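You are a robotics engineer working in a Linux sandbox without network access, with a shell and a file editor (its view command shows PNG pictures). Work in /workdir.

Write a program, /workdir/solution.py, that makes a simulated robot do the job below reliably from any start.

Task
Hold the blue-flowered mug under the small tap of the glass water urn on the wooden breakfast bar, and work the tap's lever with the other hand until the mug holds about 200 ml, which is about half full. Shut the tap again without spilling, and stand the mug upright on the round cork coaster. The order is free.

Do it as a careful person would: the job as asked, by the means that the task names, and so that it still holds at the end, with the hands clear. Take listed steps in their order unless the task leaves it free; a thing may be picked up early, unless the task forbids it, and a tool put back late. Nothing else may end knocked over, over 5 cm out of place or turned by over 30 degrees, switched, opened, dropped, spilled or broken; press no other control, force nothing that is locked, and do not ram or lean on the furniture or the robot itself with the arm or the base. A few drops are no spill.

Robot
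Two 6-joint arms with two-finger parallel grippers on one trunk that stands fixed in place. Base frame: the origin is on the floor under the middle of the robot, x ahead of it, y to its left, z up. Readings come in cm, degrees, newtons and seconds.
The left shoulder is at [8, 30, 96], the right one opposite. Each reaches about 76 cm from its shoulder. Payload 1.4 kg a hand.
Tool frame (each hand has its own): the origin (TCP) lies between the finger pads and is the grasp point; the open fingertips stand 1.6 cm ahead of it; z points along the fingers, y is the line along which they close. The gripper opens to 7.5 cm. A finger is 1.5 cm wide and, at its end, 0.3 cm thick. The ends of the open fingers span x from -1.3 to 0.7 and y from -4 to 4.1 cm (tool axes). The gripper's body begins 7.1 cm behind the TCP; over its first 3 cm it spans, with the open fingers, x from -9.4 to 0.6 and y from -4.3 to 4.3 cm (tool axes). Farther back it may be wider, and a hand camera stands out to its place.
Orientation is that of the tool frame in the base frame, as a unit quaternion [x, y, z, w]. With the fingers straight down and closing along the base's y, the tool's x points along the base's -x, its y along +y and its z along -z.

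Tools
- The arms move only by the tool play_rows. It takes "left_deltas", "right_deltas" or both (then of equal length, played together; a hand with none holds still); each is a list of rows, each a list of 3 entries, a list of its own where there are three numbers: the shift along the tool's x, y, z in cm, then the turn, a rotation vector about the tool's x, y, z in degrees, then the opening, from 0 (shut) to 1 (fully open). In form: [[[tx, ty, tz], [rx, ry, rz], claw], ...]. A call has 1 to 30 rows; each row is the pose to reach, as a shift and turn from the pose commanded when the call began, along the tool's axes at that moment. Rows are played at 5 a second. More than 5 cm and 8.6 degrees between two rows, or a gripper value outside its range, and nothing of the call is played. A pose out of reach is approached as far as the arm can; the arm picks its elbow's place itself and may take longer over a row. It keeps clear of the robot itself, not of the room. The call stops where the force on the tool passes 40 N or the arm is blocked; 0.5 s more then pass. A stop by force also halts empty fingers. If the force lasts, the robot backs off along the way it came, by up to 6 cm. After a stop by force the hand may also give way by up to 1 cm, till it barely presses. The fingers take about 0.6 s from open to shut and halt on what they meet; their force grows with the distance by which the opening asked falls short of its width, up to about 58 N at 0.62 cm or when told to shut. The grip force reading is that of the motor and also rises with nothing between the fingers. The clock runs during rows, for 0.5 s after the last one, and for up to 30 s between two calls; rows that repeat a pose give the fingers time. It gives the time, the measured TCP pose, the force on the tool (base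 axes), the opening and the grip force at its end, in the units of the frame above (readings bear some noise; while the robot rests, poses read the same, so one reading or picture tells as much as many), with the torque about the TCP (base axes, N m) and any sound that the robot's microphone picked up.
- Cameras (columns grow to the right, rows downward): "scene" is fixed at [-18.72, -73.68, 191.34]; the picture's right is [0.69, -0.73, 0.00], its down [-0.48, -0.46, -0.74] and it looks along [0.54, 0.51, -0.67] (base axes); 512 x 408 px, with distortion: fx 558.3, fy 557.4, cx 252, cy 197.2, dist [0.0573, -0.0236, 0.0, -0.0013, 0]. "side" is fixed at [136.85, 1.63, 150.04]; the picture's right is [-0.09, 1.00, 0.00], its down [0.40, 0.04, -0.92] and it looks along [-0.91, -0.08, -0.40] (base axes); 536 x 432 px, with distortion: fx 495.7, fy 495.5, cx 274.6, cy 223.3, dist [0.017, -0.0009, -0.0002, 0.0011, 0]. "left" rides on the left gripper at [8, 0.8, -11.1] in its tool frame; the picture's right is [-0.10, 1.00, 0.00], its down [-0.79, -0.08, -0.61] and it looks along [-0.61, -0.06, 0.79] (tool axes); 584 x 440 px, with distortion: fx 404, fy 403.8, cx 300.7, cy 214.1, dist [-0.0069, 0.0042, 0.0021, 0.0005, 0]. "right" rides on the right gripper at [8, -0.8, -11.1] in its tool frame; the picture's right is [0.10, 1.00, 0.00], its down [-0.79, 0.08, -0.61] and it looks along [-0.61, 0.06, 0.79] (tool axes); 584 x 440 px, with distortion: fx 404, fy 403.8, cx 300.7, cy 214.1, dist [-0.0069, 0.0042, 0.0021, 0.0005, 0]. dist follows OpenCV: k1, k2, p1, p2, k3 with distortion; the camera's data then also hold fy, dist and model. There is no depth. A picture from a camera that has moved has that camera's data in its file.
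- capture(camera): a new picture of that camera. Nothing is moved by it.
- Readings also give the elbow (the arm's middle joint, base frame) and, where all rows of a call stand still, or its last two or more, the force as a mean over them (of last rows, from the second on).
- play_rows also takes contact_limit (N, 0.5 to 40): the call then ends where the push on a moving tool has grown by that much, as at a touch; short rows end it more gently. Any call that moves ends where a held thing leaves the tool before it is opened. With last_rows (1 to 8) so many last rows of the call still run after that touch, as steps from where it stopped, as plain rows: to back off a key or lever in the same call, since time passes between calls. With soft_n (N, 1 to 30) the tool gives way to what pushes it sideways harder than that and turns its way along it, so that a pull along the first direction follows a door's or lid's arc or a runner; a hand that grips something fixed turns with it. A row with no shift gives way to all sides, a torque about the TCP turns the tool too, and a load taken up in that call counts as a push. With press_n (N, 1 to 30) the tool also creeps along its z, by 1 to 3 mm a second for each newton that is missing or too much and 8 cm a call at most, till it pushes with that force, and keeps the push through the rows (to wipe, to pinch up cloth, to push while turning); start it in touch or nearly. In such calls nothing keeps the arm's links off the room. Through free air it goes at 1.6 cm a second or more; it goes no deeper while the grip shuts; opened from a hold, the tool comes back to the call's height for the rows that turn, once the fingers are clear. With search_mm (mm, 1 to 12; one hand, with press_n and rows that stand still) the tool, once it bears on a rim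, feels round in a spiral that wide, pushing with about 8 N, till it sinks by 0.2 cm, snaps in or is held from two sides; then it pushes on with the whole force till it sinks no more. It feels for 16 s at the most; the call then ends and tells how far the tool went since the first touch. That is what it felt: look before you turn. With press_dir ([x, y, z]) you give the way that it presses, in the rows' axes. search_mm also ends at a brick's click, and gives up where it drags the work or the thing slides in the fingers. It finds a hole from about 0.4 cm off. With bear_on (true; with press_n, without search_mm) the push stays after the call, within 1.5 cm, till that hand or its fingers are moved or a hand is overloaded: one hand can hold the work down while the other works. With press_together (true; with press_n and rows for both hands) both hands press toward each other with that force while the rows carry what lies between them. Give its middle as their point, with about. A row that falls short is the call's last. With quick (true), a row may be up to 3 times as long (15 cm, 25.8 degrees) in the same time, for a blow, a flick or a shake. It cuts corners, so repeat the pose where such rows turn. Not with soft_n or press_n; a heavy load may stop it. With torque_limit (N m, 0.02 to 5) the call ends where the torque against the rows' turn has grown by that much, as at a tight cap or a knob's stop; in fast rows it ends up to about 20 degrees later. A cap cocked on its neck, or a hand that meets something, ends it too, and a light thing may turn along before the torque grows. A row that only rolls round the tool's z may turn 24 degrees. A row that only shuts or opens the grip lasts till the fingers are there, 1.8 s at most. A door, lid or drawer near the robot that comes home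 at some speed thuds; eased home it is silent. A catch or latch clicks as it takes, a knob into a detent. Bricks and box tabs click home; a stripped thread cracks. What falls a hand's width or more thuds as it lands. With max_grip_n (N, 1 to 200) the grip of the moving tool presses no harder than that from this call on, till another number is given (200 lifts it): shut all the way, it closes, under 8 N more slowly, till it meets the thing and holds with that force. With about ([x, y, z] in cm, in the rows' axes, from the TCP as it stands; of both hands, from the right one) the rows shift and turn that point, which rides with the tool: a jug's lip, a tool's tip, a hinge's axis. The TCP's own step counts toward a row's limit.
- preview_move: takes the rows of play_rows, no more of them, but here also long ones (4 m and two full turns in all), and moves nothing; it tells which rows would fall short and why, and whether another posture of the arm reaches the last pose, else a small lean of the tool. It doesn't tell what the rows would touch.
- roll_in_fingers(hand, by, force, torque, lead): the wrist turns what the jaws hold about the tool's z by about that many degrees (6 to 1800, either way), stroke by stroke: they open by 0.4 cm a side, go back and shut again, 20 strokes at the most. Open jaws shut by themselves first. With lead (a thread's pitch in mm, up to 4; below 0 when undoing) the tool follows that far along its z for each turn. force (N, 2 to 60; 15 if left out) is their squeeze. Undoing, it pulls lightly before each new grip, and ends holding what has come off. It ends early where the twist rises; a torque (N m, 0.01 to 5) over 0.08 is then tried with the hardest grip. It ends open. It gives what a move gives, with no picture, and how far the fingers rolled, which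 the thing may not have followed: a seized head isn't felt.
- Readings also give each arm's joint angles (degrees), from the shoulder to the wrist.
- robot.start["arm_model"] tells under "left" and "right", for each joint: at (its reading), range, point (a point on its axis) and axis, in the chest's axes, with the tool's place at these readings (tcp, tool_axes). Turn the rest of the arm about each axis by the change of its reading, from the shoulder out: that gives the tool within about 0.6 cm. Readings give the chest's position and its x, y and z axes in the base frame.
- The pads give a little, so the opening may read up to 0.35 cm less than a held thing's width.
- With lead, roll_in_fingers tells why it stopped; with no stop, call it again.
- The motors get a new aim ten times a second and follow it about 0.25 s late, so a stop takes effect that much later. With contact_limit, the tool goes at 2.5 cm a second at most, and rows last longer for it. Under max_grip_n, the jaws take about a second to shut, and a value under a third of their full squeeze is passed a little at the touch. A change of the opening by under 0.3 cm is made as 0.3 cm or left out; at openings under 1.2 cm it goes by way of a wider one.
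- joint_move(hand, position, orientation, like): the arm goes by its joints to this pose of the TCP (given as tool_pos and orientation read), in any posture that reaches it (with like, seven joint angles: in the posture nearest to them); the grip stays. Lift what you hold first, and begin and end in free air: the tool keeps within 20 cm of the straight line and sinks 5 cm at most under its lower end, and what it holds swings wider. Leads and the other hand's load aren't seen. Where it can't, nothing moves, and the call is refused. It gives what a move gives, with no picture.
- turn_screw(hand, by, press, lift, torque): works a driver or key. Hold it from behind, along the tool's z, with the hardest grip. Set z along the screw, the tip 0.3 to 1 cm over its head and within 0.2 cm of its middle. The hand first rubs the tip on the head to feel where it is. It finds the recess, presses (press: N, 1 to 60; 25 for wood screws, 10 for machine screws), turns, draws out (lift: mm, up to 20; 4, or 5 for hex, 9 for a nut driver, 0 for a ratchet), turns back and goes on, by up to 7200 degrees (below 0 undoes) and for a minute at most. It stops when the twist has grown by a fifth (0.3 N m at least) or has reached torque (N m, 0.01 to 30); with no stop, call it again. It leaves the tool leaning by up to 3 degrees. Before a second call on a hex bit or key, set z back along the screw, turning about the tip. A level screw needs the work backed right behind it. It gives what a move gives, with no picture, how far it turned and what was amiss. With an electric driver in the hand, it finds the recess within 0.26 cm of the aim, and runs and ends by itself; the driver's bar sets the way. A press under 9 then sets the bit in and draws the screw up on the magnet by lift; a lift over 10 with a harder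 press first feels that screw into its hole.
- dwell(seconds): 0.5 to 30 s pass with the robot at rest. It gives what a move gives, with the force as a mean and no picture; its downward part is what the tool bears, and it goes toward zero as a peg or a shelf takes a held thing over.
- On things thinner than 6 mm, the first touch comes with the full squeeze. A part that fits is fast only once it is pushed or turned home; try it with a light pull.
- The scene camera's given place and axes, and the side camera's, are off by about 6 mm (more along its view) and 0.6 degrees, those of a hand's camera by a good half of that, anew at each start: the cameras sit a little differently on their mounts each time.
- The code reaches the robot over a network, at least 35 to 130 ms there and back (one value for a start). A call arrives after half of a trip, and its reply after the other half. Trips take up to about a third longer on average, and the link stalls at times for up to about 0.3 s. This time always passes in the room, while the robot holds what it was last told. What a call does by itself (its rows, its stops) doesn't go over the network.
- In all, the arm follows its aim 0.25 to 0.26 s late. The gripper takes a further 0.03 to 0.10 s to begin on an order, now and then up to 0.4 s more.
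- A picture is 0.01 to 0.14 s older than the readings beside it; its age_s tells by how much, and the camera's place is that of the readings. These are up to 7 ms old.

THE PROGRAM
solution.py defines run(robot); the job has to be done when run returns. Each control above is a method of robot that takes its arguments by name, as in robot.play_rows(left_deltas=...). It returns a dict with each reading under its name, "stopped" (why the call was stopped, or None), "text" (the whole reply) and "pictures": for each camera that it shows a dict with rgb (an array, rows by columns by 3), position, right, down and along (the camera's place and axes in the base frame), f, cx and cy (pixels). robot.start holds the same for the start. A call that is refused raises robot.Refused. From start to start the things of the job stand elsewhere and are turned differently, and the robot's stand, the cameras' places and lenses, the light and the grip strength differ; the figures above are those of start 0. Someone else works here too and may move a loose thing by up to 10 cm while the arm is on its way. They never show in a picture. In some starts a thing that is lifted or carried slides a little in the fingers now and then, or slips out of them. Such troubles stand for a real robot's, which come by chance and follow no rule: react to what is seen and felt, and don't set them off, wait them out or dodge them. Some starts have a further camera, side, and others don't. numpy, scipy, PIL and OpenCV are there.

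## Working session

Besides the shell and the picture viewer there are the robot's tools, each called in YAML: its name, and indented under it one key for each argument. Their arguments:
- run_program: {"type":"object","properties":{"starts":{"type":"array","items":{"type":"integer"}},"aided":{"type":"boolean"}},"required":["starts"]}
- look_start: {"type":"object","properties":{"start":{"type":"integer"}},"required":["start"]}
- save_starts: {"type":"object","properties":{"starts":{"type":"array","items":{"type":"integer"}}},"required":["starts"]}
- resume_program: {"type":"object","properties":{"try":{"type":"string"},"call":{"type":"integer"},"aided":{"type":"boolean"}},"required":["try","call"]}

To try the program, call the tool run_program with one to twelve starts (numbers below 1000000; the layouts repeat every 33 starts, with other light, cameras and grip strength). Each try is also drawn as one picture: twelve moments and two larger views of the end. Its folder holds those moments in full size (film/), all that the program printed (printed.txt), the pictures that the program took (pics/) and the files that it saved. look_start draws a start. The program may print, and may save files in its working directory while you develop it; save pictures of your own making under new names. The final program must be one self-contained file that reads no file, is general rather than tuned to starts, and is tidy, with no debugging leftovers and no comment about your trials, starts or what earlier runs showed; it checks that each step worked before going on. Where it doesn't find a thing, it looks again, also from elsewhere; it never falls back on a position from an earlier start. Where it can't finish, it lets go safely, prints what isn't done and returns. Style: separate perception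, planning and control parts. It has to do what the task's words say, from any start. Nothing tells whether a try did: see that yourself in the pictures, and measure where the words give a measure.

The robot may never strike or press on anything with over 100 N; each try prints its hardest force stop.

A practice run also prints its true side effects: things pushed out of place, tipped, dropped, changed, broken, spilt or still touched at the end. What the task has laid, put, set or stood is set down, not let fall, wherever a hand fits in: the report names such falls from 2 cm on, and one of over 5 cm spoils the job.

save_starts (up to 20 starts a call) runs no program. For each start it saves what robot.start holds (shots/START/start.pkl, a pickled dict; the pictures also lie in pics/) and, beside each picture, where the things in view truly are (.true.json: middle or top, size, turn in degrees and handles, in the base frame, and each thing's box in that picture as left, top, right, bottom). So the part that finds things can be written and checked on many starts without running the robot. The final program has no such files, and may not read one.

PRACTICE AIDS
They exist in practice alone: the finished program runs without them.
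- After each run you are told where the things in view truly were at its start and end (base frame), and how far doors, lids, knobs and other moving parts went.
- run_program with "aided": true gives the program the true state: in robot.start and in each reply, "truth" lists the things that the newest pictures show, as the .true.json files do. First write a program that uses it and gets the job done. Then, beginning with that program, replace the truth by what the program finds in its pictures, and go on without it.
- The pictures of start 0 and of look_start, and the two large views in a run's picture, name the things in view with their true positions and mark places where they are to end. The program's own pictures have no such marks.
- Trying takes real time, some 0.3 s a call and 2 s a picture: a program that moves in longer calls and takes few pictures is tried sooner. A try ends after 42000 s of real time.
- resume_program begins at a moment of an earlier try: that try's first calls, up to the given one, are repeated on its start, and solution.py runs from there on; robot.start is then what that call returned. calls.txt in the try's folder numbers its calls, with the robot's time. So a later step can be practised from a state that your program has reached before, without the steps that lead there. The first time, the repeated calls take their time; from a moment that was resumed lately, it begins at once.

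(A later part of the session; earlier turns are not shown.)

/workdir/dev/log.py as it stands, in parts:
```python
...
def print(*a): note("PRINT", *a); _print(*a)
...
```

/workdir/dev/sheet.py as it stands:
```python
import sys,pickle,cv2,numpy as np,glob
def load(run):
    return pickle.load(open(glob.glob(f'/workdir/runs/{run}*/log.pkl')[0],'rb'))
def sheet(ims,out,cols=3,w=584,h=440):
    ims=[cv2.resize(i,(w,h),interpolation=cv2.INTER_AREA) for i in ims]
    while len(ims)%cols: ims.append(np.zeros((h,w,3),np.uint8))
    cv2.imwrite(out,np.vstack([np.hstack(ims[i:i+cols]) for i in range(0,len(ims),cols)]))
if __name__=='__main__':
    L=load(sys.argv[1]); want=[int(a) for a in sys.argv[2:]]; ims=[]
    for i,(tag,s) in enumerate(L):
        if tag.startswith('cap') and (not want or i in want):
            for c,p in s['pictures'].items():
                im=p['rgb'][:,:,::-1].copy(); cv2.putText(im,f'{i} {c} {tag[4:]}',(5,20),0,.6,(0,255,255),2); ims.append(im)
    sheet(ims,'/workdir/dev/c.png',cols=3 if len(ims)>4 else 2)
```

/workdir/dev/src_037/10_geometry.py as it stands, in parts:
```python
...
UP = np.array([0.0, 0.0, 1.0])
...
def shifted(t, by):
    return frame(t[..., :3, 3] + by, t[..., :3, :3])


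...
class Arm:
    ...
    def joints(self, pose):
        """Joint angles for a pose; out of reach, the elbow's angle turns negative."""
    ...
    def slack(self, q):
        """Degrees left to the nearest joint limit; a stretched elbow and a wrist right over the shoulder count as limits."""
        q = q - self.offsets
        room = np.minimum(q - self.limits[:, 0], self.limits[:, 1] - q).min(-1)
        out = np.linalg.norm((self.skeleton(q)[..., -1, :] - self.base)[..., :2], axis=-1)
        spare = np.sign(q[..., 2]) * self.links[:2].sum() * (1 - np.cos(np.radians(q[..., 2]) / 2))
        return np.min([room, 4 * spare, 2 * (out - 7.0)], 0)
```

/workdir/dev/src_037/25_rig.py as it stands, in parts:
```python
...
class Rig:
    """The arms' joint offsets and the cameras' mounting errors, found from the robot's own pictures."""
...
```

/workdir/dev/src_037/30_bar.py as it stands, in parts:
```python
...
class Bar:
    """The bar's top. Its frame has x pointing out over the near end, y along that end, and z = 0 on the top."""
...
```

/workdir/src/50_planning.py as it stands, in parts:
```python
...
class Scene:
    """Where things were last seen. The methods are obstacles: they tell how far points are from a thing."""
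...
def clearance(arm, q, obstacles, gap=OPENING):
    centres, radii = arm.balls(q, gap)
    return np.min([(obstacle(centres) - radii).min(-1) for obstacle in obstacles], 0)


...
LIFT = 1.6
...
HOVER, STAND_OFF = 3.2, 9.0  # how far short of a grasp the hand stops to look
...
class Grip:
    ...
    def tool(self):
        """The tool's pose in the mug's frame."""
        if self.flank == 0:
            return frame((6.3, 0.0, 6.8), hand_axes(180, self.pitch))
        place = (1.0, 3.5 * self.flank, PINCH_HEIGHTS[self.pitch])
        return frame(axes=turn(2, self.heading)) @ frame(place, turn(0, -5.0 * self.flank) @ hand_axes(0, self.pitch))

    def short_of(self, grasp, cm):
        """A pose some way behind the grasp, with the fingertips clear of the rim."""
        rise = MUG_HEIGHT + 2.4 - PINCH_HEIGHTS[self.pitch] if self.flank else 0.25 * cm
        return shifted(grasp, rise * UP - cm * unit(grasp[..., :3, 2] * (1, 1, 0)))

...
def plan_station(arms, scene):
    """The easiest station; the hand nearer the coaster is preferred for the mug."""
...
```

```bash
cd /workdir; cat dev/mocks.sh dev/cmp.sh; cat dev/t84.py; cat dev/mock.py; cat dev/mk.sh dev/final.sh dev/o.sh
```

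```text
#!/bin/bash
# mocks.sh flags... : run all layouts in two halves, show only the odd ones
cd /workdir/dev; K=$(python3 -c "import pickle;print(*sorted(pickle.load(open('scenes.pkl','rb'))))"); A=$(echo $K | tr ' ' '\n' | awk 'NR%2'); B=$(echo $K | tr ' ' '\n' | awk 'NR%2==0')
OMP_NUM_THREADS=1 python3 mock.py $A "$@" > m1.txt 2>&1 & OMP_NUM_THREADS=1 python3 mock.py $B "$@" > m2.txt 2>&1; wait
cat m1.txt m2.txt | grep -v "^The mug stands\|held thing left\|not where it was" | uniq | awk '/^[0-9]+ [0-9]+s/ { if (odd || /\(/) print; else { s=$1":"; for(i=11;i<=NF && $i !~ /{/;i++) s=s $i; all=all " " s }; odd=0; next } { print; odd=1 } END { print all }' | cut -c1-600
#!/bin/bash
# cmp.sh tag : all mock kinds, results in dev/cmp_<tag>.txt
cd /workdir; : > dev/cmp_$1.txt
for f in "" -s -m -t -u; do bash dev/mocks.sh $f > /dev/null; cat dev/m1.txt dev/m2.txt | sed "s/^/[$f] /" >> dev/cmp_$1.txt; done
for s in 1; do for f in -s -m; do SEED=$s bash dev/mocks.sh $f > /dev/null; cat dev/m1.txt dev/m2.txt | sed "s/^/[$f$s] /" >> dev/cmp_$1.txt; done; done
import sys
src=open('/workdir/dev/mock.py').read()
src=src.replace("args=[a for a in sys.argv","""
def _w(cls,name):
    f=getattr(cls,name)
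    def g(self,*a,**k):
        print(M.n,name,*[x for x in a if isinstance(x,(str,Grip))],carry(inverse(M.w.urn),M.w.mug[:3,3]),M.worst.get('tap')); return f(self,*a,**k)
    setattr(cls,name,g)
for n in ('pick_up','carry_along','set_down','sight'): _w(Carrier,n)
for n in ('go',): _w(Body,n)
args=[a for a in sys.argv""")
exec(src)
exec(open('/workdir/dev/lib.py').read())
import traceback
S=pickle.load(open('/workdir/dev/scenes.pkl','rb'))
Arm.friction=lambda s,q: np.zeros(6); Arm.STIFFNESS=np.full(6,1e9)
class Mock:
    class Refused(Exception): pass
    def __init__(s,k,slip=None,move=None):
        name,bp,u,c,m=S[k]; s.start=pickle.load(open(f'/workdir/shots/{k}/start.pkl','rb')); m=m.copy(); m[2,3]=u[2,3]; c=c.copy(); c[2]=u[2,3]+.7
        s.w=Scene(Bar(bp),u,c,m); s.rig=Rig(s.start); s.T={x:read_pose(s.start,x) for x in SIDES}; s.gap={x:7.5 for x in SIDES}
        s.clock=0; s.held=None; s.lever=None; s.angle=0; s.water=0; s.n=0; s.pics=0; s.worst={}; s.grips=[]; s.slip=slip; s.move=move; s.carried=0
    def reading(s,why=None):
        r=dict(clock=s.clock,stopped=why)
        for x in SIDES: r[x+'_tool_pos']=s.T[x][:3,3]; r[x+'_orientation']=Rotation.from_matrix(s.T[x][:3,:3]).as_quat(); r[x+'_finger_gap']=s.gap[x]; r[x+'_ft_torque']=[0,0,.6]
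        return r
    def tick(s,dt): s.clock+=dt; s.water+=0.3*max(0,s.angle-3)*dt
    def low(s,key,v):
        if v<s.worst.get(key,(99,))[0]: s.worst[key]=(round(float(v),1),s.n)
    def play_rows(s,**kw):
        s.n+=1; T0=dict(s.T); rows={k.split('_')[0]:v for k,v in kw.items()}
        for i in range(len(next(iter(rows.values())))):
            for x,r in rows.items():
                T=T0[x]@nudge(np.r_[r[i][1],r[i][0]]); f,a=apart(T,s.T[x]); assert f<=5 and a<=8.6 and len(r)<=30; s.T[x]=T; g=r[i][2]*7.5
                if g==0 and s.gap[x]>1:
                    p=carry(inverse(s.w.mug),T[:3,3]); q=carry(inverse(s.w.urn),T[:3,3]); s.gap[x]=0
                    if np.linalg.norm(p-(6.3,0,6.8))<1 or (abs(np.hypot(*p[:2])-3.7)<.6 and 7.2<p[2]<10.2): s.held=(x,inverse(T)@s.w.mug); s.gap[x]=.7; s.grips.append(x[0]+('H' if p[0]>5 else 'R'))
                    elif np.linalg.norm(q-(3.3,0,18.4))<1.5: s.lever=x; s.gap[x]=.78
                elif g>0:
                    s.gap[x]=g
                    if s.held and s.held[0]==x: s.held=None; s.drop()
                    if s.lever==x: s.lever=None
                if s.held and s.held[0]==x:
                    s.w.mug=T@s.held[1]; s.carried+=1; s.low('inset',s.w.bar.inset(s.w.mug[:3,3])); s.low('mug-urn',s.w.from_furniture(s.w.mug[:3,3]+9*UP)-4.2 if np.linalg.norm(carry(inverse(s.w.urn),s.w.mug[:3,3])-FILL_SPOT)>4 else 9)
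                    if s.carried==s.slip or s.water>s.wslip:
                        s.wslip=1e9; s.w.mug=s.w.mug@frame(s.jit[:3],turn(2,s.jit[3]))
                    if s.carried==s.slip or s.wslip==1e9:
                        s.wslip=2e9
                        s.held=None; s.gap[x]=0; s.drop(); return s.reading('the held thing left the tool')
                if s.lever==x: s.angle=max(0,wrap(bearing(T[:3,2])-bearing(-s.w.urn[:3,0])))
                if s.move is not None and s.surveyed and np.linalg.norm(T[:3,3]-s.w.mug[:3,3]-5*UP)<14: s.w.mug=shifted(s.w.mug,s.move); s.move=None
            B={x:s.rig.arms[x].balls(s.rig.arms[x].joints(s.T[x]),s.gap[x]) for x in SIDES}
            for x in rows:
                c,r=B[x]; s.low('furn',(s.w.from_furniture(c)-r).min()); s.low('arms',(from_balls(*B[other(x)])(c)-r).min()); s.low('slack',s.rig.arms[x].slack(s.rig.arms[x].joints(s.T[x])))
                s.low('tap',(s.w.from_tap(c)-r)[6 if np.linalg.norm(carry(inverse(s.w.urn),s.T[x][:3,3])-(3.3,0,18.4))<6 else 0:].min())
                s.low('mug',(s.w.from_mug(c)-r)[6 if np.linalg.norm(s.T[x][:3,3]-s.w.mug[:3,3]-8*UP)<10 else 0:].min())
            s.tick(.2)
        s.tick(.6); return s.reading()
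    def drop(s):
        m=s.w.mug; s.w.mug=frame((*m[:2,3],s.w.urn[2,3]+.7*(np.linalg.norm((m[:3,3]-s.w.coaster)[:2])<5)),turn(2,bearing(m[:3,0])))
    def capture(s,camera):
        s.pics+=1; p=dict(s.start['pictures'][camera]); p['rgb']=p['rgb'][:16,:16]
        if camera in SIDES:
            C=s.T[camera]@s.rig.seats[camera]; p.update(position=C[:3,3],right=C[:3,0],down=C[:3,1],along=C[:3,2])
        return dict(pictures={camera:p})
def survey(body):
    raise_hands(body); tour(body,FIRST_TOUR); w=M.w; body.scene=Scene(w.bar,w.urn,w.coaster.copy(),w.mug.copy()); M.surveyed=True
def fit_mug(v,pose,**k): return M.w.mug.copy() if apart(pose,M.w.mug)[0]<3 else None
with_handle=lambda v,pose,trust=0: M.w.mug.copy()
find_mug=lambda v,bar: M.w.mug.copy()
fit_urn=lambda v,pose,**k: M.w.urn
lever_angle=lambda v,u: M.angle*(M.angle>3)
water_in=lambda v,p: M.water if M.water>35 else None
fit_coaster=lambda v,p,s=0: M.w.coaster.copy() if np.linalg.norm((p-M.w.coaster)[:2])<3 else None
find_coaster=lambda v,bar: M.w.coaster.copy()
find_urn=lambda v,bar: M.w.urn
class Pattern:
    def __init__(s,v,m): pass
    def follow(s,v,m,t): return M.w.mug.copy() if apart(m,M.w.mug)[0]<1 else None
args=[a for a in sys.argv[1:] if a[0]!='-']; VERBOSE[0]='-v' in sys.argv; rng=np.random.default_rng(len(sys.argv))
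for k in [int(a) for a in args] or sorted(S):
    M=Mock(k); M.surveyed=False; t0=time.time()
    rng=np.random.default_rng([k,int(os.environ.get('SEED',0))])
    M.wslip=40 if '-t' in sys.argv else 185 if '-u' in sys.argv else 2e9; M.jit=rng.uniform(-1,1,4)*(1.2,1.2,0,8)
    if '-s' in sys.argv: M.slip=int(rng.integers(10,170))
    if '-m' in sys.argv:
        while True:
            d=rng.uniform(6,10)*level(rng.uniform(0,360)); p=M.w.mug[:3,3]+d
            if M.w.bar.inset(p)>4 and M.w.from_furniture(p+20*UP)>8: M.move=d; break
    try: run(M)
    except Exception: traceback.print_exc()
    print(k,f'{M.clock:.0f}s calls {M.n} pics {M.pics} water {M.water:.0f} off {np.linalg.norm((M.w.mug[:3,3]-M.w.coaster)[:2]):.1f}',' '.join(M.grips),{a:(b if b[0]<1 else b[0]) for a,b in M.worst.items()},f'{time.time()-t0:.0f}')
#!/bin/bash
cd /workdir; cat src/*.py dev/log.py "$@" > solution.py; python3 -m py_compile solution.py
#!/bin/bash
cd /workdir; cat src/*.py | grep -v '^ *note(' > solution.py; python3 -m py_compile solution.py; grep -c "note" solution.py; wc solution.py; awk 'length>135' solution.py | wc -l
#!/bin/bash
# dev/o.sh run [from [count]] : compact log after the survey
sed -n '/station (/,$p' /workdir/runs/$1*/out.txt | grep -v "look scene\|look side\|^left_\|^right_\|^chest\|look left$\|look right$\|fit_mug \['s\|__init__\| reach " | sed 's/  */ /g; s/TRUE mug/T/; s/ lever -\?0.0$//; s/\[ /[/g; s/Grip(side=//; s/floor [0-9.]* //' | cut -c1-170 | tail -n +${2:-1} | head -${3:-400}
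```

```bash
cd /workdir; cat src/10_geometry.py
```

```text
"""Fill the mug at the urn's tap and stand it on the coaster.

Parts: geometry, perception, planning, control, and the job itself.
Lengths are in cm, angles in degrees, volumes in ml, all in the base frame.
"""
import itertools
from collections import Counter
from contextlib import suppress
from dataclasses import dataclass, replace
from functools import partial

import cv2
import numpy as np
from scipy import ndimage, sparse
from scipy.optimize import least_squares
from scipy.sparse.csgraph import dijkstra
from scipy.spatial.distance import cdist
from scipy.spatial.transform import Rotation

SIDES = ("left", "right")
UP = np.array([0.0, 0.0, 1.0])


class Trouble(Exception):
    """A step of the job did not work."""


class NoWay(Trouble):
    """No move to some place could be planned."""


# =====================================================================
# Geometry
# =====================================================================

def unit(v):
    return v / np.linalg.norm(v, axis=-1, keepdims=True)


def wrap(angle):
    return (angle + 180.0) % 360.0 - 180.0


def bearing(v):
    return float(np.degrees(np.arctan2(v[1], v[0])))


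def level(angle):
    """Level unit vector(s) with the given bearing."""
    a = np.radians(angle)
    return np.stack([np.cos(a), np.sin(a), np.zeros_like(a)], -1)


def turn(axis, angle):
    """Rotation matrix (or matrices) about the axis numbered 0, 1 or 2."""
    a = np.radians(angle)
    i, j = (axis + 1) % 3, (axis + 2) % 3
    r = np.zeros(np.shape(a) + (3, 3))
    r[..., axis, axis] = 1.0
    r[..., i, i] = r[..., j, j] = np.cos(a)
    r[..., j, i] = np.sin(a)
    r[..., i, j] = -np.sin(a)
    return r


def frame(origin=(0.0, 0.0, 0.0), axes=np.eye(3)):
    """A pose (or poses) as a 4 x 4 matrix."""
    t = np.zeros(np.broadcast_shapes(np.shape(origin)[:-1], np.shape(axes)[:-2]) + (4, 4))
    t[..., :3, :3], t[..., :3, 3], t[..., 3, 3] = axes, origin, 1.0
    return t


def nudge(six):
    """The pose given by a rotation vector and a shift."""
    return frame(six[3:], Rotation.from_rotvec(six[:3], degrees=True).as_matrix())


def inverse(t):
    return frame(-t[:3, :3].T @ t[:3, 3], t[:3, :3].T)


def carry(t, points):
    return np.asarray(points, float) @ t[:3, :3].T + t[:3, 3]


def shifted(t, by):
    return frame(t[..., :3, 3] + by, t[..., :3, :3])


def drawn_back(t, cm):
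    return t @ frame((0, 0, -cm))


def grid(xs, ys):
    """A level sheet of points."""
    return np.stack(np.meshgrid(xs, ys, [0.0], indexing="ij"), -1)[:, :, 0]


def rotvec(r):
    return Rotation.from_matrix(r).as_rotvec(degrees=True)


def apart(a, b):
    """Distance and angle between two poses."""
    cosine = (np.trace(a[:3, :3].T @ b[:3, :3]) - 1) / 2
    return np.linalg.norm(a[:3, 3] - b[:3, 3]), np.degrees(np.arccos(np.clip(cosine, -1, 1)))


def between(a, b, cm, degrees):
    """Evenly spaced poses after a, up to b."""
    far, angle = apart(a, b)
    n = int(np.ceil(max(far / cm, angle / degrees, 1e-6)))
    swing = rotvec(a[:3, :3].T @ b[:3, :3])
    return [frame(a[:3, 3] + (b - a)[:3, 3] * s, a[:3, :3] @ Rotation.from_rotvec(swing * s, degrees=True).as_matrix())
            for s in np.arange(1, n + 1) / n]


def smoothed(corners, cm, degrees, width):
    """Poses along a way through the corners, which are rounded over some rows; it begins and ends gently."""
    poses = [corners[0]] * width + [pose for a, b in zip(corners, corners[1:]) for pose in between(a, b, cm, degrees)]
    poses = ndimage.uniform_filter1d(np.array(poses + [corners[-1]] * (width // 2)), width, 0, mode="nearest")[width // 2 + 1:]
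    return list(frame(poses[:, :3, 3], Rotation.from_matrix(poses[:, :3, :3]).as_matrix()))


def hand_axes(heading, pitch, roll=0.0):
    """Tool axes; pitch 0 is fingers down and 90 is level along the heading."""
    return turn(2, heading) @ turn(1, 180.0 - pitch) @ turn(2, roll)


class Arm:
    """Kinematics of one arm: yaw, shoulder, elbow, wrist pitch, wrist swing and roll."""

    STIFFNESS = np.array([140.0, 140.0, 140.0, 17.5, 17.5, 17.5])  # N cm per degree
    WIDEST_SWING = 82.0  # at 90 the wrist's other two joints line up

    def __init__(self, start, side):
        model = start["arm_model"][side]
        chest = np.array(start["chest position"])
        point, axis = np.array(model["point"]) + chest, np.array(model["axis"])
        along = np.linalg.lstsq(np.c_[axis[6], -axis[5]], point[5] - point[6], rcond=None)[0][0]
        wrist = point[6] + along * axis[6]
        self.base = np.r_[point[0, :2], point[1, 2]]
        self.jut = np.linalg.norm(point[1] - self.base)
        self.links = np.linalg.norm(np.diff([point[1], point[3], point[4], wrist], axis=0), axis=1)
        self.tool = np.array(model["tool_axes"]) @ (model["tcp"] + chest - wrist)
        first = self.joints(frame(model["tcp"] + chest, np.array(model["tool_axes"]).T))
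        ranges, at = np.array(model["range"])[[0, 1, 3, 4, 5, 6]], np.array(model["at"])[[0, 1, 3, 4, 5, 6]]
        self.limits = ranges + (first - at)[:, None]
        for k, either_way in ((0, np.abs(ranges[0]).min()), (4, self.WIDEST_SWING), (5, np.abs(ranges[5]).min())):
            self.limits[k] = -either_way, either_way
        self.offsets = np.zeros(6)  # true minus read joint angles
        self.bend = np.zeros(6)  # what a load adds to them

    def joints(self, pose):
        """Joint angles for a pose; out of reach, the elbow's angle turns negative."""
        r = pose[..., :3, :3]
        wrist = pose[..., :3, 3] - r @ self.tool - self.base
        yaw = np.degrees(np.arctan2(wrist[..., 1], wrist[..., 0]))
        r = turn(2, -yaw) @ r
        pitch = np.arctan2(r[..., 0, 2], r[..., 2, 2]) % (2 * np.pi)
        swing = np.arcsin(np.clip(r[..., 1, 2], -1, 1))
        roll = np.arctan2(r[..., 1, 0], r[..., 1, 1])
        a, b, c = self.links
        out = np.hypot(wrist[..., 0], wrist[..., 1]) - self.jut - c * np.sin(pitch)
        high = wrist[..., 2] - c * np.cos(pitch)
        cosine = (out ** 2 + high ** 2 - a * a - b * b) / (2 * a * b)
        elbow, short = np.arccos(np.clip(cosine, -1, 1)), np.sqrt(2 * np.maximum(cosine - 1, 0))
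        shoulder = np.arctan2(out, high) - np.arctan2(b * np.sin(elbow), a + b * np.cos(elbow))
        return np.stack([yaw, *np.degrees([shoulder, elbow - short, pitch - shoulder - elbow, swing, roll])], -1)

    def skeleton(self, q):
        """Shoulder, elbow, end of the forearm and middle of the wrist."""
        out = level(q[..., 0])
        points = [self.base + self.jut * out]
        for length, slope in zip(self.links, np.moveaxis(np.radians(np.cumsum(q[..., 1:4], -1)), -1, 0)):
            points.append(points[-1] + length * (np.sin(slope)[..., None] * out + np.cos(slope)[..., None] * UP))
        return np.stack(points, -2)

    def pose(self, q):
        r = turn(2, q[..., 0]) @ turn(1, q[..., 1:4].sum(-1)) @ turn(0, -q[..., 4]) @ turn(2, q[..., 5])
        return frame(self.skeleton(q)[..., -1, :] + r @ self.tool, r)

    def balls(self, q, gap):
        """Centres and radii of balls that cover the fingers (the first six), the hand and the forearm."""
        hand = [(x, s * (gap / 2 + y), z, r) for x, y, z, r in ((0, 0, 0.7, 0.9), (-1, 0.2, -1.5, 1.6), (-2.2, 0.8, -4.6, 2.7))
                for s in (-1, 1)]
        hand += [(x, s * max(2.2, gap / 2), -8.0, 2.9) for x in (-2.2, -6.6) for s in (-1, 1)]
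        hand = np.array(hand + [(8.6, 0, -11.9, 2.0), (4, 0, -12, 1.5), (-4.4, 0, -12, 3.6), (-4.4, 0, -16.6, 4.0)])
        pose, bones = self.pose(q), self.skeleton(q)
        elbow, end, wrist = (bones[..., k:k + 1, :] for k in (1, 2, 3))
        motor = wrist + 7.0 * np.cross(unit(wrist - end), level(q[..., :1] + 90))
        forearm = elbow + (end - elbow) * np.linspace(0, 1, 6)[:, None]
        centres = hand[:, :3] @ np.swapaxes(pose[..., :3, :3], -1, -2) + pose[..., None, :3, 3]
        return np.concatenate([centres, motor, forearm], -2), np.r_[hand[:, 3], 4.2, 6.0, np.full(5, 4.3)]

    def true(self, read):
        """The tool's true pose for one that is read."""
        q = self.joints(read)
        return self.pose(q + self.offsets + self.bend) @ inverse(self.pose(q)) @ read

    def attainable(self, pose):
        """The nearest pose within reach, at the same height: the wrist gives up some turn, a stretched arm some distance."""
        for _ in range(3):
            q = self.joints(pose)
            if self.slack(q) > 2:
                break
            nearer = self.joints(shifted(pose, -np.arange(0, 15, 0.1)[:, None] * level(q[0])))
            q = nearer[np.argmax(nearer[:, 2] > 14)]
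            place = self.pose(q)[:3, 3]
            q[3:] = (np.clip(q - self.offsets, self.limits[:, 0] + 1.5, self.limits[:, 1] - 1.5) + self.offsets)[3:]
            pose = frame(place, self.pose(q)[:3, :3])
        return pose

    def as_read(self, q):
        """The pose to command for true joint angles, kept within the arm's reach."""
        low = np.maximum(self.limits[:, 0] + 0.5, (-180, -180, 4, -180, -180, -180))
        return self.pose(np.clip(q - self.offsets - self.bend, low, self.limits[:, 1] - 0.5))

    def friction(self, q):
        """Degrees by which each joint trails its command."""
        stretch = np.hypot(*(self.skeleton(q)[-1] - self.base)[:2])
        return np.array([0.35, 0.017 * stretch, 0.55, 0.4, 0.4, 0.3])

    def sag(self, pose, weight, centre):
        """Joint angles to add to a command so that the arm bears a weight that acts at a point of the tool frame."""
        heights = (self.pose(self.joints(pose) + 0.01 * np.eye(7, 6, -1)) @ np.r_[centre, 1.0])[:, 2]
        return weight * (heights[1:] - heights[0]) / np.radians(0.01) / self.STIFFNESS

    def slack(self, q):
        """Degrees left to the nearest joint limit; a stretched elbow and a wrist right over the shoulder count as limits."""
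        q = q - self.offsets
        room = np.minimum(q - self.limits[:, 0], self.limits[:, 1] - q).min(-1)
        out = np.linalg.norm((self.skeleton(q)[..., -1, :] - self.base)[..., :2], axis=-1)
        spare = np.sign(q[..., 2]) * self.links[:2].sum() * (1 - np.cos(np.radians(q[..., 2]) / 2))
        return np.min([room, 4 * spare, 2 * (out - 7.0)], 0)
```

```bash
cd /workdir; cat dev/lib.py | head -30; cat > dev/t85.py <<'EOF'
exec(open('/workdir/dev/lib.py').read())
S=pickle.load(open('/workdir/dev/scenes.pkl','rb'))
for k in sorted(S):
    name,bp,u,c,m=S[k]; start=pickle.load(open(f'/workdir/shots/{k}/start.pkl','rb')); rig=Rig(start)
    sc=Scene(Bar(bp),u,c,m); st=plan_station(rig.arms,sc); g=st.grip; arm=rig.arms[g.side]
    out=[]
    for dy in (-15,0,15):
        mug=shifted(replace(st,yaw=st.yaw+dy).mug(u),-LIFT*UP); gr=mug@g.tool()
        P=np.array([gr,g.short_of(gr,HOVER),g.short_of(gr,STAND_OFF)]); q=arm.joints(P)
        out.append(str(arm.slack(q).round().astype(int))+str(clearance(arm,q[:1],[sc.from_furniture,sc.from_tap]).round(1)))
    q=arm.joints(st.mug(u)@g.tool())
    print(k,g.side[0],g.pitch,st.yaw,st.pitch,st.angle,'slack',arm.slack(q).round(),q.round().astype(int),*out)
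print(arm.limits.round())
EOF
cd dev; python3 t85.py
```

```text
import glob,sys,pickle,json,time
sys.path.insert(0,'/workdir/dev')
import os
for f in sorted(glob.glob(os.environ.get('SRC','/workdir/src')+'/*.py')): exec(compile(open(f).read(),f,'exec'))
VERBOSE=[False]
def note(*a):
    if VERBOSE[0]: print(*a)
from sheet import load,sheet
np.set_printoptions(precision=2,suppress=True,linewidth=170)
def tool_of(s,side): return frame(s[side+'_tool_pos'],Rotation.from_quat(s[side+'_orientation']).as_matrix())
def last(L,i): return next(s for _,s in L[i::-1] if 'clock' in s and 'left_tool_pos' in s)
def truth(L,i=None): return {t['name']:t for _,s in L[:None if i is None else i+1] for t in s.get('truth') or []}
def views_of(L,idx,rig):
    V=[]
    for i in idx:
        s=L[i][1]
        for c,p in s['pictures'].items():
            if i==0 and c in SIDES: continue
            v=rig.view(c,p,last(L,i).get(c+'_finger_gap')); v.i=i; V.append(v)
    return V
def circ(c, r, z, n=90):
    a = np.linspace(0, 2 * np.pi, n); return np.c_[c[0] + r * np.cos(a), c[1] + r * np.sin(a), np.full(n, z)]
def draw(im, v, X, col, k=1, off=(0, 0), dots=0):
    uv = (v.project(X) - off + .5) * k - .5
    if dots:
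        for u in uv.reshape(-1,2): cv2.circle(im, tuple(np.round(u * 16).astype(int)), int(16*dots), col, -1, cv2.LINE_AA, 4)
    else: cv2.polylines(im, [np.round(uv * 16).astype(np.int32)], False, col, 1, cv2.LINE_AA, 4)
def mug_axis(t): return np.array(t['centre']) - 2.0 * level(t['yaw'])
import os
def calibrated(name, upto=23, redo=False):
0 l 65 -70.0 80 35 slack 14.0 [-28  42  42  38 -37  20] [-7  0  3][4.4] [17 23 33][1.8] [28 37 52][1.8]
1 l 65 -75.0 80 35 slack 14.0 [-12  40  43  53 -54  39] [-27 -32 -43][7.5] [17 19 19][2.] [38 41 36][2.]
2 l 65 -85.0 80 35 slack 16.0 [-24  38  45  50 -52  36] [-22 -26 -37][5.9] [19 21 22][2.] [38 43 38][2.]
3 l 65 -70.0 80 35 slack 14.0 [-12  41  43  48 -50  34] [-24 -27 -36][7.2] [17 20 22][1.5] [35 42 40][1.5]
4 l 65 -75.0 90 35 slack 17.0 [  1  36  47  71 -62  61] [-29 -37 -50][4.9] [20 17  1][1.8] [31 28 23][1.8]
5 l 55 -90.0 80 35 slack 15.0 [-16  34  44  81 -52  64] [-19 -27 -41][2.5] [19 17  1][2.7] [39 36 32][4.8]
6 l 65 -65.0 80 35 slack 13.0 [-26  44  41  37 -34  19] [-7  1  5][4.3] [16 23 34][1.8] [26 36 51][2.]
7 l 65 -60.0 80 35 slack 9.0 [-19  47  34  41 -36  20] [-19 -12  -1][8.2] [12 18 29][1.9] [23 32 47][1.9]
8 r 65 100.0 80 20 slack 40.0 [ 10  22  72  29  41 -24] [56 57 51][1.8] [41 39 33][1.4] [22 23 21][-1.2]
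9 l 65 -70.0 80 35 slack 13.0 [-17  42  41  45 -47  30] [-22 -22 -28][7.2] [16 20 25][2.2] [32 40 45][2.2]
10 r 65 65.0 60 20 slack 14.0 [ 35  42  42  34  27 -14] [24 34 50][2.6] [17 25 38][2.2] [ 2  7 15][2.2]
11 l 65 -65.0 80 35 slack 10.0 [-18  46  35  43 -41  24] [-23 -19 -19][9.] [12 18 26][2.] [26 35 48][2.]
12 l 65 -75.0 80 35 slack 12.0 [-36  44  39  38 -35  19] [-10   0   4][5.] [14 22 32][1.4] [25 34 50][1.7]
13 l 65 -70.0 80 35 slack 14.0 [-11  41  42  51 -51  36] [-26 -30 -39][7.8] [17 19 20][1.8] [36 42 39][1.8]
14 l 55 -90.0 80 35 slack 17.0 [-15  33  46  79 -52  63] [-17 -24 -38][1.9] [20 19  4][2.7] [39 37 32][4.6]
15 l 65 -70.0 90 35 slack 12.0 [-11  42  39  51 -52  36] [-29 -33 -41][9.] [15 17 19][1.7] [34 40 38][1.7]
16 l 55 -95.0 80 35 slack 11.0 [-15  36  40  91 -54  74] [-25 -31 -46][2.5] [ 15   6 -13][1.9] [35 33 25][4.2]
17 l 65 -80.0 80 35 slack 12.0 [-17  42  40  54 -54  40] [-31 -36 -46][9.2] [15 17 16][1.8] [36 40 35][1.8]
18 r 65 100.0 80 27 slack 43.0 [ 20  21  75  24  32 -17] [55 62 50][1.8] [46 48 43][1.4] [29 32 27][-1.2]
19 r 65 100.0 80 27 slack 43.0 [ 11   6  93  24  39 -23] [52 46 36][1.9] [43 39 33][1.4] [27 25 20][-1.2]
20 l 65 -85.0 80 35 slack 26.0 [-20  30  59  50 -55  42] [  0 -12 -30][1.4] [27 24 20][1.8] [41 38 33][1.9]
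21 r 65 100.0 90 20 slack 20.0 [  6  36  51  38  43 -25] [38 45 51][1.9] [23 28 32][1.4] [1 2 0][-1.2]
22 l 65 -85.0 80 35 slack 16.0 [ -6  36  46  77 -63  67] [-30 -38 -51][5.] [19 16 -8][1.9] [28 26 21][2.9]
23 l 65 -90.0 80 35 slack 14.0 [-24  39  43  60 -57  46] [-31 -37 -49][7.5] [17 17 14][1.8] [38 36 30][1.8]
27 r 65 100.0 80 27 slack 43.0 [ 13  14  84  26  39 -22] [59 54 43][1.7] [43 40 34][1.4] [28 25 21][-1.2]
29 l 65 -80.0 80 35 slack 15.0 [-23  40  44  46 -50  33] [-20 -23 -32][6.2] [18 21 24][2.1] [36 43 41][5.4]
30 l 65 -80.0 80 35 slack 14.0 [-21  41  42  50 -52  36] [-26 -30 -39][7.9] [17 19 20][1.7] [36 42 38][1.7]
31 l 65 -80.0 80 35 slack 14.0 [-15  40  43  54 -55  41] [-29 -34 -45][7.9] [17 18 17][1.8] [38 39 34][1.8]
[[-148.  148.]
 [ -88.  118.]
 [ -12.  161.]
 [ -74.  102.]
 [ -82.   82.]
 [-118.  118.]]
```

```bash
cd /workdir; ls runs | tail -30; bash dev/o.sh 042_start269 1 200 2>/dev/null | grep -n "station\|legs\|Could\|pick_up\|set_down" | cut -c1-260 | head -40
```

```text
036_start224
036_start230
037_start330
037_start334
037_start338
037_start342
037_start346
037_start350
037_start354
037_start358
037_start361
037_start365
037_start369
037_start373
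038_start330
039_start330
040_start330
041_start330
042_start264
042_start269
042_start270
042_start272
042_start276
042_start278
042_start280
042_start282
042_start284
042_start286
042_start291
042_start293
1: station (0.8611949804459785, Station(grip='left', pitch=55, flank=0, heading=180.0), yaw=-90.0, pitch=80, angle=35))
2: legs 279 [('r', 50, -1, 255, [52.0, -13.0], 155), ('l', 55, 0, 180, [49.0, 1.0], 95)]
3:#25 [39.2] pick_up 'right', pitch=50, flank=-1, heading=255.0)
25:#42 [63.8] set_down
32: legs 135 [('l', 55, 0, 180, [49.0, 1.0], 97)]
33:#49 [72.0] pick_up 'left', pitch=55, flank=0, heading=180.0)
103:PRINT Could not fill the mug this time, as the mug has slipped.
104:#102 [163.5] set_down
114: station (0.8611949804459785, Station(grip='left', pitch=55, flank=0, heading=180.0), yaw=-90.0, pitch=80, angle=35))
115: legs 681 [('l', 74, -1, 225, [47.0, 2.0], 98), ('l', 55, 0, 180, [49.0, 1.0], 98)]
116:#116 [199.4] pick_up 'left', pitch=74, flank=-1, heading=225.0)
130:PRINT Could not fill the mug this time, as the mug has slipped.
131:#128 [212.7] set_down
141: station (0.8611949804459785, Station(grip='left', pitch=55, flank=0, heading=180.0), yaw=-90.0, pitch=80, angle=35))
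142: legs 780 [('r', 74, -1, 285, [49.0, 0.0], 99), ('l', 55, 0, 180, [49.0, 1.0], 99)]
143:#141 [242.4] pick_up 'right', pitch=74, flank=-1, heading=285.0)
157:PRINT Could not fill the mug this time, as the mug has slipped.
158:#159 [262.6] set_down
168: station (0.8611949804459785, Station(grip='left', pitch=55, flank=0, heading=180.0), yaw=-90.0, pitch=80, angle=35))
169: legs 1137 [('r', 74, 1, 0, [51.0, -1.0], 99), ('l', 55, 0, 180, [49.0, 1.0], 99)]
170:#172 [293.4] pick_up 'right', pitch=74, flank=1, heading=0.0)
188:PRINT Could not fill the mug this time, as the mug has slipped.
189:#189 [311.7] set_down
199: station (0.8611949804459785, Station(grip='left', pitch=55, flank=0, heading=180.0), yaw=-90.0, pitch=80, angle=35))
200: legs 443 [('l', 55, 0, 180, [49.0, 1.0], 88)]
```

```bash
cd /workdir; bash dev/o.sh 042_start269 85 125
```

```text
 lever 4 0.84 1.17
 water [(3.65, 0.12)] lowest [1.75]
 #89 [138.8] inspect (0, 98.63494600626964) expected 98 dose 315 urn [50.71 1.15 95.01] yaw 179 tilt 0.0
#89 [138.8] pour 101.36505399373036
#89 [138.8] take_lever
 #91 [144.3] look right T [47.63 1.1 96.8 ] yaw 88.0 tilt 3
 fit_urn ['right'] [0.32 -0.19 0.15 -0.02] 0.61 82
 #94 [148.4] fingers right 0.0 gap 0.77 F [-2.8, -3.2, 0.1] off [0.04 0.15 -0.25]
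 #95 [148.4] look left T [47.53 1.1 96.8 ] yaw 88.0 tilt 3 lever 0.3
 pattern [0.35 1.17 -0.09 0. 0.01 0.01] 0.97 723
 #95 [148.4] check_hold [48.83 2.08 96.33] yaw 89 tilt 1.6 in hand [1.33 -0.12 -1.19] [-0.25 -11.52 0.12]
 #96 [150.5] swing 0.0 -> 35.0 got 34.3 T [0.26, -0.08, -0.17] F [1.8, 2.3, -0.1]
#98 [158.8] shut 0.3383416402035664 1.0633550021887572
 #99 [160.6] swing 34.3 -> -2.2 got -1.0 T [0.34, -0.04, 0.54] F [-3.0, -7.4, 0.0]
 #100 [161.7] fingers right 3.0 gap 2.98 F [-1.5, -1.7, 0.0] off [-0.3 0.28 0.01]
#101 [163.5] inspect
 #102 [163.5] look left T [47.43 1.4 96.1 ] yaw 88.0 tilt 12
 pattern [-0.12 9.29 -0.21 0.09 0.01 0.07] 0.93 723
PRINT Could not fill the mug this time, as the mug has slipped.
#102 [163.5] set_down
 #105 [168.5] fingers left 4.4 gap 4.39 F [0.8, -0.3, 2.0] off [0.01 -0.08 1.18]
#108 [181.3] find_mug_again
 #110 [186.0] look left T [47.62 2.22 95. ] yaw 82.0 tilt 0
 #113 [195.0] look right T [47.62 2.22 95. ] yaw 82.0 tilt 0
 find_mug 5.41
 fit_mug 4 [0.01 0. -0.32 -1.28 0.78] 0.58 348 0.99 192.0
 fit_mug ['left'] [-0. -0. 0.56 1.02 0.12] 0.87 83 1.0 48.0
 fit_mug ['right'] [0. -0. 0.09 0.13 -0.01] 0.91 88 1.0 48.0
 handle 83.0 0.55 -0.47
 station (0.8611949804459785, Station(grip='left', pitch=55, flank=0, heading=180.0), yaw=-90.0, pitch=80, angle=35))
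 legs 681 [('l', 74, -1, 225, [47.0, 2.0], 98), ('l', 55, 0, 180, [49.0, 1.0], 98)]
#116 [199.4] pick_up 'left', pitch=74, flank=-1, heading=225.0)
 #118 [204.0] look left T [47.62 2.22 95. ] yaw 82.0 tilt 0
 fit_mug ['left'] [-0. 0. 0.69 -1.08 -0.69] 0.71 35 1.0 17.0
 fit_mug ['left'] [0. 0. 0.07 0.06 -0.01] 0.71 34 1.0 17.0
 handle -1.0 0.54 0.24
 #120 [204.0] sight [48.46 2.32 94.88] yaw 82 tilt 0.0
 #122 [206.3] look left T [47.62 2.22 95. ] yaw 82.0 tilt 0
 fit_mug ['left'] [0. 0.01 0.33 0.17 -0.13] 0.85 36 1.0 18.0
 #122 [206.3] sight [48.34 2.67 94.75] yaw 82 tilt 0.0
 #124 [209.7] fingers left 0.0 gap 1.14 F [-1.7, 2.7, 1.4] off [0.14 -0.04 0.13]
 #125 [209.7] look left T [47.66 2.4 95. ] yaw 86.0 tilt 1
 fit_mug ['left'] [-0.17 1.21 0.03 -0.19 -0.08] 0.79 33 1.0 26.0
 #128 [212.7] look left T [48.52 1.19 96.4 ] yaw 73.0 tilt 7
 pattern [1.15 0.04 0.3 0.06 -0.02 -0.05] 0.28 531
PRINT Could not fill the mug this time, as the mug has slipped.
#128 [212.7] set_down
 #131 [217.7] fingers left 4.4 gap 4.4 F [0.8, -0.2, 2.1] off [0.29 -0.2 0.52]
#133 [224.3] find_mug_again
 #135 [229.0] look left T [48.92 0.76 95. ] yaw 67.0 tilt 0
 #138 [238.0] look right T [48.92 0.76 95. ] yaw 67.0 tilt 0
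 find_mug 5.04
 fit_mug 4 [0. 0. -0.01 -0.69 0.73] 0.63 342 0.99 190.0
 fit_mug ['left'] [0. -0.01 0.62 0.9 0.08] 0.91 88 1.0 48.0
 fit_mug ['right'] [0. 0. 0.11 0.12 0. ] 0.96 78 1.0 46.0
 handle 69.0 0.48 -0.58
 station (0.8611949804459785, Station(grip='left', pitch=55, flank=0, heading=180.0), yaw=-90.0, pitch=80, angle=35))
 legs 780 [('r', 74, -1, 285, [49.0, 0.0], 99), ('l', 55, 0, 180, [49.0, 1.0], 99)]
#141 [242.4] pick_up 'right', pitch=74, flank=-1, heading=285.0)
 #143 [248.2] look right T [48.92 0.76 95. ] yaw 67.0 tilt 0
 fit_mug ['right'] [0. -0.01 0.38 0.1 -0.43] 0.84 40 1.0 23.0
 fit_mug ['right'] [0. -0.01 -0. 0. -0. ] 0.84 40 1.0 23.0
 handle 0.0 0.38 0.05
 #145 [248.2] sight [48.65 0.74 95.08] yaw 69 tilt 0.0
 #147 [250.3] look right T [48.92 0.76 95. ] yaw 67.0 tilt 0
 fit_mug ['right'] [0. -0.01 0.16 -0.56 -0.04] 0.88 40 1.0 23.0
 #147 [250.3] sight [49.23 0.69 95.04] yaw 69 tilt 0.0
 #153 [257.7] fingers right 0.0 gap 0.71 F [-2.9, -1.9, 3.5] off [1.51 -1.68 -0.04]
 #154 [257.7] look right T [51.35 -0.52 95.3 ] yaw 74.0 tilt 5 lever 5.9
 fit_mug ['right'] [0.2 -0.6 -0.77 -0.36 -0.04] 0.45 16 0.98 25.0
 #159 [262.6] look right T [50.42 0.19 96.2 ] yaw 73.0 tilt 11 lever 5.9
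 pattern [-0.26 -0.71 0.61 -0.04 -0.02 0.07] 0.33 418
PRINT Could not fill the mug this time, as the mug has slipped.
#159 [262.6] set_down
 #162 [267.6] fingers right 4.4 gap 4.37 F [0.8, 0.2, -1.2] off [0.01 -0.3 0.32]
#164 [275.4] find_mug_again
 #166 [280.0] look left T [51.15 -0.29 95. ] yaw 71.0 tilt 0 lever 5.9
 #169 [289.1] look right T [51.15 -0.29 95. ] yaw 71.0 tilt 0 lever 5.9
 find_mug 5.1
 fit_mug 4 [-0. -0. 0.2 -0.57 0.56] 0.65 340 0.99 185.0
 fit_mug ['left'] [0. -0.01 0.48 0.75 0.22] 0.9 88 1.0 48.0
 fit_mug ['right'] [-0. -0. 0. 0.03 0.09] 0.96 77 1.0 40.0
 handle 69.0 0.26 -0.62
 station (0.8611949804459785, Station(grip='left', pitch=55, flank=0, heading=180.0), yaw=-90.0, pitch=80, angle=35))
 legs 1137 [('r', 74, 1, 0, [51.0, -1.0], 99), ('l', 55, 0, 180, [49.0, 1.0], 99)]
#172 [293.4] pick_up 'right', pitch=74, flank=1, heading=0.0)
 #174 [297.9] look right T [51.15 -0.29 95. ] yaw 71.0 tilt 0 lever 5.9
 fit_mug ['right'] [-0. -0. 0.04 -0.25 -0.39] 0.71 39 1.0 23.0
 fit_mug ['right'] [-0. 0. -0.01 -0. -0. ] 0.71 39 1.0 23.0
 handle 0.0 0.29 -0.02
 #176 [297.9] sight [51.07 -0.57 94.95] yaw 69 tilt 0.0
 #178 [300.0] look right T [51.15 -0.29 95. ] yaw 71.0 tilt 0 lever 5.9
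 fit_mug ['right'] [0. 0. 0.31 -0.03 -0.02] 0.76 36 1.0 22.0
 #178 [300.0] sight [51.21 -0.29 94.93] yaw 69 tilt 0.0
 #183 [306.4] fingers right 0.0 gap 0.99 F [-1.7, -1.3, 0.0] off [0.08 -0.08 0.04]
 #184 [306.4] look right T [51.05 -0.29 95. ] yaw 71.0 tilt 0 lever 5.9
 fit_mug ['right'] [0.94 -0.64 0.18 -0.09 -0.06] 0.78 35 1.0 28.0
 #187 [309.4] look right T [51.86 0.91 96.7 ] yaw 83.0 tilt 5 lever 5.9
 pattern [-8.77 -6.88 -2.32 0.12 -0.05 0.03] 0.81 571
 #187 [309.4] check_hold [51.64 1.47 96.2 ] yaw 79 tilt 6.3 in hand [1.88 0.1 -0.22] [1.25 -6.53 9.89]
#187 [309.4] carry_along
 #189 [311.7] look right T [50.93 -0.3 96.8 ] yaw 88.0 tilt 1 lever 5.9
 pattern [-2.62 0.16 -0.65 0. -0.05 0.02] 0.89 571
PRINT Could not fill the mug this time, as the mug has slipped.
#189 [311.7] set_down
 #192 [316.6] fingers right 4.4 gap 4.4 F [0.1, 0.2, 1.3] off [0.21 0.01 0.29]
#194 [323.2] find_mug_again
 #196 [327.9] look left T [50.93 -0.5 95. ] yaw 88.0 tilt 0 lever 5.9
 #199 [337.4] look right T [50.93 -0.5 95. ] yaw 88.0 tilt 0 lever 5.9
 find_mug 5.26
 fit_mug 4 [0.01 0.01 -0.11 -1.17 0.74] 0.63 352 0.98 192.0
 fit_mug ['left'] [-0. -0. 0.65 1.1 0.08] 0.9 86 1.0 48.0
 fit_mug ['right'] [0.01 0. 0.2 0.2 -0.03] 0.89 88 1.0 48.0
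 handle 88.0 0.53 -0.47
 station (0.8611949804459785, Station(grip='left', pitch=55, flank=0, heading=180.0), yaw=-90.0, pitch=80, angle=35))
 legs 443 [('l', 55, 0, 180, [49.0, 1.0], 88)]
#202 [342.2] pick_up 'left', pitch=55, flank=0, heading=180.0)
 #204 [347.3] look left T [50.93 -0.5 95. ] yaw 88.0 tilt 0 lever 5.9
 fit_mug ['left'] [-0. 0. 0.97 -1.42 -0.66] 0.68 84 1.0 43.0
 fit_mug ['left'] [-0. 0. 0.02 -0.01 -0. ] 0.68 84 1.0 43.0
 handle -1.0 0.65 -0.1
 #206 [347.3] sight [51.96 -0.21 94.87] yaw 87 tilt 0.0
 #208 [349.4] look left T [50.93 -0.5 95. ] yaw 88.0 tilt 0 lever 5.9
 fit_mug ['left'] [-0. 0. -0.06 0. -0.09] 0.62 73 1.0 40.0
 #208 [349.4] sight [51.96 -0.27 94.78] yaw 87 tilt 0.0
```

```bash
cd /workdir; grep -h "inspect (" runs/03[3-6]*/out.txt runs/042*/out.txt | sed 's/.*inspect (//; s/urn.*//' | awk '{ if ($2 ~ /None/) n[$4>60?"none_wet":($4>0?"none_little":"none_dry")]++; else n["seen"]++ } END { for (k in n) print k, n[k] }'; grep "inspect (.*None" runs/03[3-6]*/out.txt runs/042*/out.txt | grep -v "expected 0 " | cut -c1-150; cat src/40_urn.py; sed -n '/def water_in/,$p' src/35_mug.py
```

```text
seen 66
none_wet 4
none_dry 32
runs/033_start175/out.txt:  #119 [193.7] inspect (0.0, None) expected 99 dose 321 urn [60.29 16.74 94.79] yaw 180 tilt 0.0
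runs/036_start216/out.txt:  #148 [238.0] inspect (0, None) expected 98 dose 315 urn [59.22 -1.78 95.22] yaw 136 tilt 0.0
runs/042_start269/out.txt:  #260 [441.0] inspect (0, None) expected 196 dose 628 urn [51.55  1.25 94.9 ] yaw 180 tilt 0.0
runs/042_start291/out.txt:  #91 [137.7] inspect (0, None) expected 100 dose 322 urn [57.55 -7.06 94.91] yaw 135 tilt 0.0


# =====================================================================
# Perception: the urn and its tap
# =====================================================================

# The urn's frame has its origin on the bar under the lever's pivot and x along the shut lever.
URN_AXIS = np.array([-12.3, 0.0, 0.0])
STAND_RADIUS, STAND_UNDER, STAND_TOP = 9.85, 12.35, 13.85
LEGS = URN_AXIS + 8.0 * level(np.arange(45, 360, 90))
GLASS_RADIUS, GLASS_TOP = 8.75, 25.0
PIPE_HEIGHT, PIPE_RADIUS = 15.8, 0.66
SPOUT = np.array([1.5, 0.0, 13.6])
LEVER_HEIGHT, LEVER_LENGTH, LEVER_RADIUS = 18.15, 4.96, 0.47


def stand_outline(eye):
    facing = bearing(eye - URN_AXIS) + np.linspace(-60, 60, 20)
    parts = [Edges.ring(STAND_RADIUS, z, facing).moved(frame(URN_AXIS)) for z in (STAND_UNDER, STAND_TOP)]
    for leg in LEGS:
        edges = Edges.rod(leg + 0.5 * UP, leg + STAND_UNDER * UP, 1.05, eye, 8)
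        sight = edges.points + (eye - edges.points) * (STAND_UNDER - edges.points[:, 2:]) / (eye[2] - edges.points[:, 2:])
        parts.append(replace(edges, seen=np.hypot(*(sight - URN_AXIS)[:, :2].T) > STAND_RADIUS + 0.3))
    return Edges.join(parts)


def lever_outline(eye, angle):
    lever = level(angle)
    tip = LEVER_LENGTH * lever + LEVER_HEIGHT * UP
    end = 0.3 * unit(np.cross(lever, eye - tip))
    return Edges.join([Edges.rod(tip - 5.2 * lever, tip - 0.3 * lever, LEVER_RADIUS, eye, 16),
                       Edges.line(tip - end, tip + end, lever, 4)])


def tap_outline(eye):
    return Edges.join([lever_outline(eye, 0.0), Edges.rod((-3.2, 0, PIPE_HEIGHT), (-0.9, 0, PIPE_HEIGHT), PIPE_RADIUS, eye, 6),
                       Edges.rod(SPOUT + 0.2 * UP, SPOUT + 1.1 * UP, PIPE_RADIUS, eye, 4)])


def any_edge(drop):
    return np.hypot(drop("light"), drop("cool")) / 0.3


def hide_behind_urn(view, pose):
    around = level(np.arange(0, 360, 15))
    hull = URN_AXIS + np.vstack([STAND_RADIUS * around + STAND_UNDER * UP, GLASS_RADIUS * around + GLASS_TOP * UP])
    view.cover(carry(pose, hull), np.linalg.norm(carry(pose, hull.mean(0)) - view.eye) + 10)


def fit_urn(views, pose, turned=2.0, shift=1.0, height=0.5):
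    """The urn's pose, if it is near the given one."""
    def placed(x):
        return pose @ frame(URN_AXIS / 2) @ frame(x[1:], turn(2, x[0])) @ frame(-URN_AXIS / 2)

    def outline(x, view):
        eye = carry(inverse(placed(x)), view.eye)
        return Edges.join([stand_outline(eye), tap_outline(eye)]).moved(placed(x))

    x, share, seen = fit_outline(views, outline, any_edge, (turned, shift, shift, height), (1, 2, 3))
    note("   fit_urn", [v.name for v in views] if len(views) < 4 else len(views), x, round(share, 2), seen)
    return placed(x) if share > 0.4 and seen >= 40 else None


def lever_angle(view, urn):
    """How far the lever stands open; 0 unless it is seen there clearly better than on its stop."""
    def score(angle):
        edges = lever_outline(carry(inverse(urn), view.eye), angle).moved(urn)
        strength = edge_profiles(view, edges, any_edge, np.arange(-1, 1.1, 0.5))[2]
        return (np.minimum(strength, 2).mean(1) * view.locate(edges.points)[1]).mean()

    angle = max(range(3, 50), key=score)
    note("   lever", angle, score(angle).round(2), max(map(score, range(-2, 3))).round(2))
    return angle if score(angle) > max(map(score, range(-2, 3))) + 0.2 else 0


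def urn_scores(view, places):
    """How much a view looks like the urn, clear water over a wooden stand, with its axis at each of the places."""
    toward = unit((view.eye - places) * (1, 1, 0))[..., None, :]
    angles = np.radians(np.linspace(-65, 65, 7))[:, None]
    out = np.cos(angles) * toward + np.sin(angles) * np.cross(toward, UP)
    score = 0.0
    for radius, height, sign in ((STAND_RADIUS, 13.1, -2), (GLASS_RADIUS, 16.0, 1), (GLASS_RADIUS, 19.0, 0.5),
                                 (GLASS_RADIUS, 22.0, 0.5)):
        china, shown = view.values("china", places[..., None, :] + radius * out + height * UP)
        score = score + sign * (china - 0.65 * shown).mean(-1)
    return score


def find_urn(views, bar):
    """The urn's pose; the search begins with the tap pointing at the bar's near end."""
    places = bar.sheet(1.0)
    scores = sum(urn_scores(view, places) for view in views)
    return fit_urn(views, frame(places.reshape(-1, 3)[scores.argmax()], bar.pose[:3, :3]) @ frame(-URN_AXIS), 4.0, 1.6)
def water_in(view, pose):
    """The volume of water, from the dark, greenish line that its surface draws round the far inner wall."""
    eye = carry(inverse(pose), view.eye)
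    heights = np.arange(1.5, 9.6, 0.05)
    out = level(bearing(eye) + 180 + np.linspace(-75, 75, 61))
    z = (heights[:, None] - (mug_radius(heights)[:, None] - MUG_WALL) * (out @ pose[2, :3]))[..., None]
    rings = (mug_radius(z) - MUG_WALL) * out + z * UP
    at_rim = rings + (eye - rings) * (MUG_HEIGHT - z) / (eye[2] - z)
    light, shown = view.values("light", carry(pose, rings))
    green = view.values("green", carry(pose, rings))[0]
    shown &= np.hypot(at_rim[..., 0], at_rim[..., 1]) < MUG_RIM - MUG_WALL - 0.2
    line = light[10:] + light[:-10] - 2 * light[5:-5] + 2 * (green[4:-6] - green[10:])
    shown = shown[10:] & shown[5:-5] & shown[:-10]
    strength = np.array([np.median(row[ok]) if ok.sum() >= 12 else 0.0 for row, ok in zip(line, shown)])
    clear = (strength == ndimage.maximum_filter1d(strength, 21)) & (strength > max(0.08, 0.55 * strength.max()))
    note("   water", [(round(h, 2), round(s, 2)) for h, s in zip(heights[5:-5].tolist(), strength.tolist()) if s > 0.04 and s == strength[np.abs(heights[5:-5] - h) < 0.5].max()], "lowest", heights[5:-5][shown.sum(1) >= 12][:1])
    return float(volume_at(heights[5:-5][clear][-1] + 0.1)) if clear.any() else None
```

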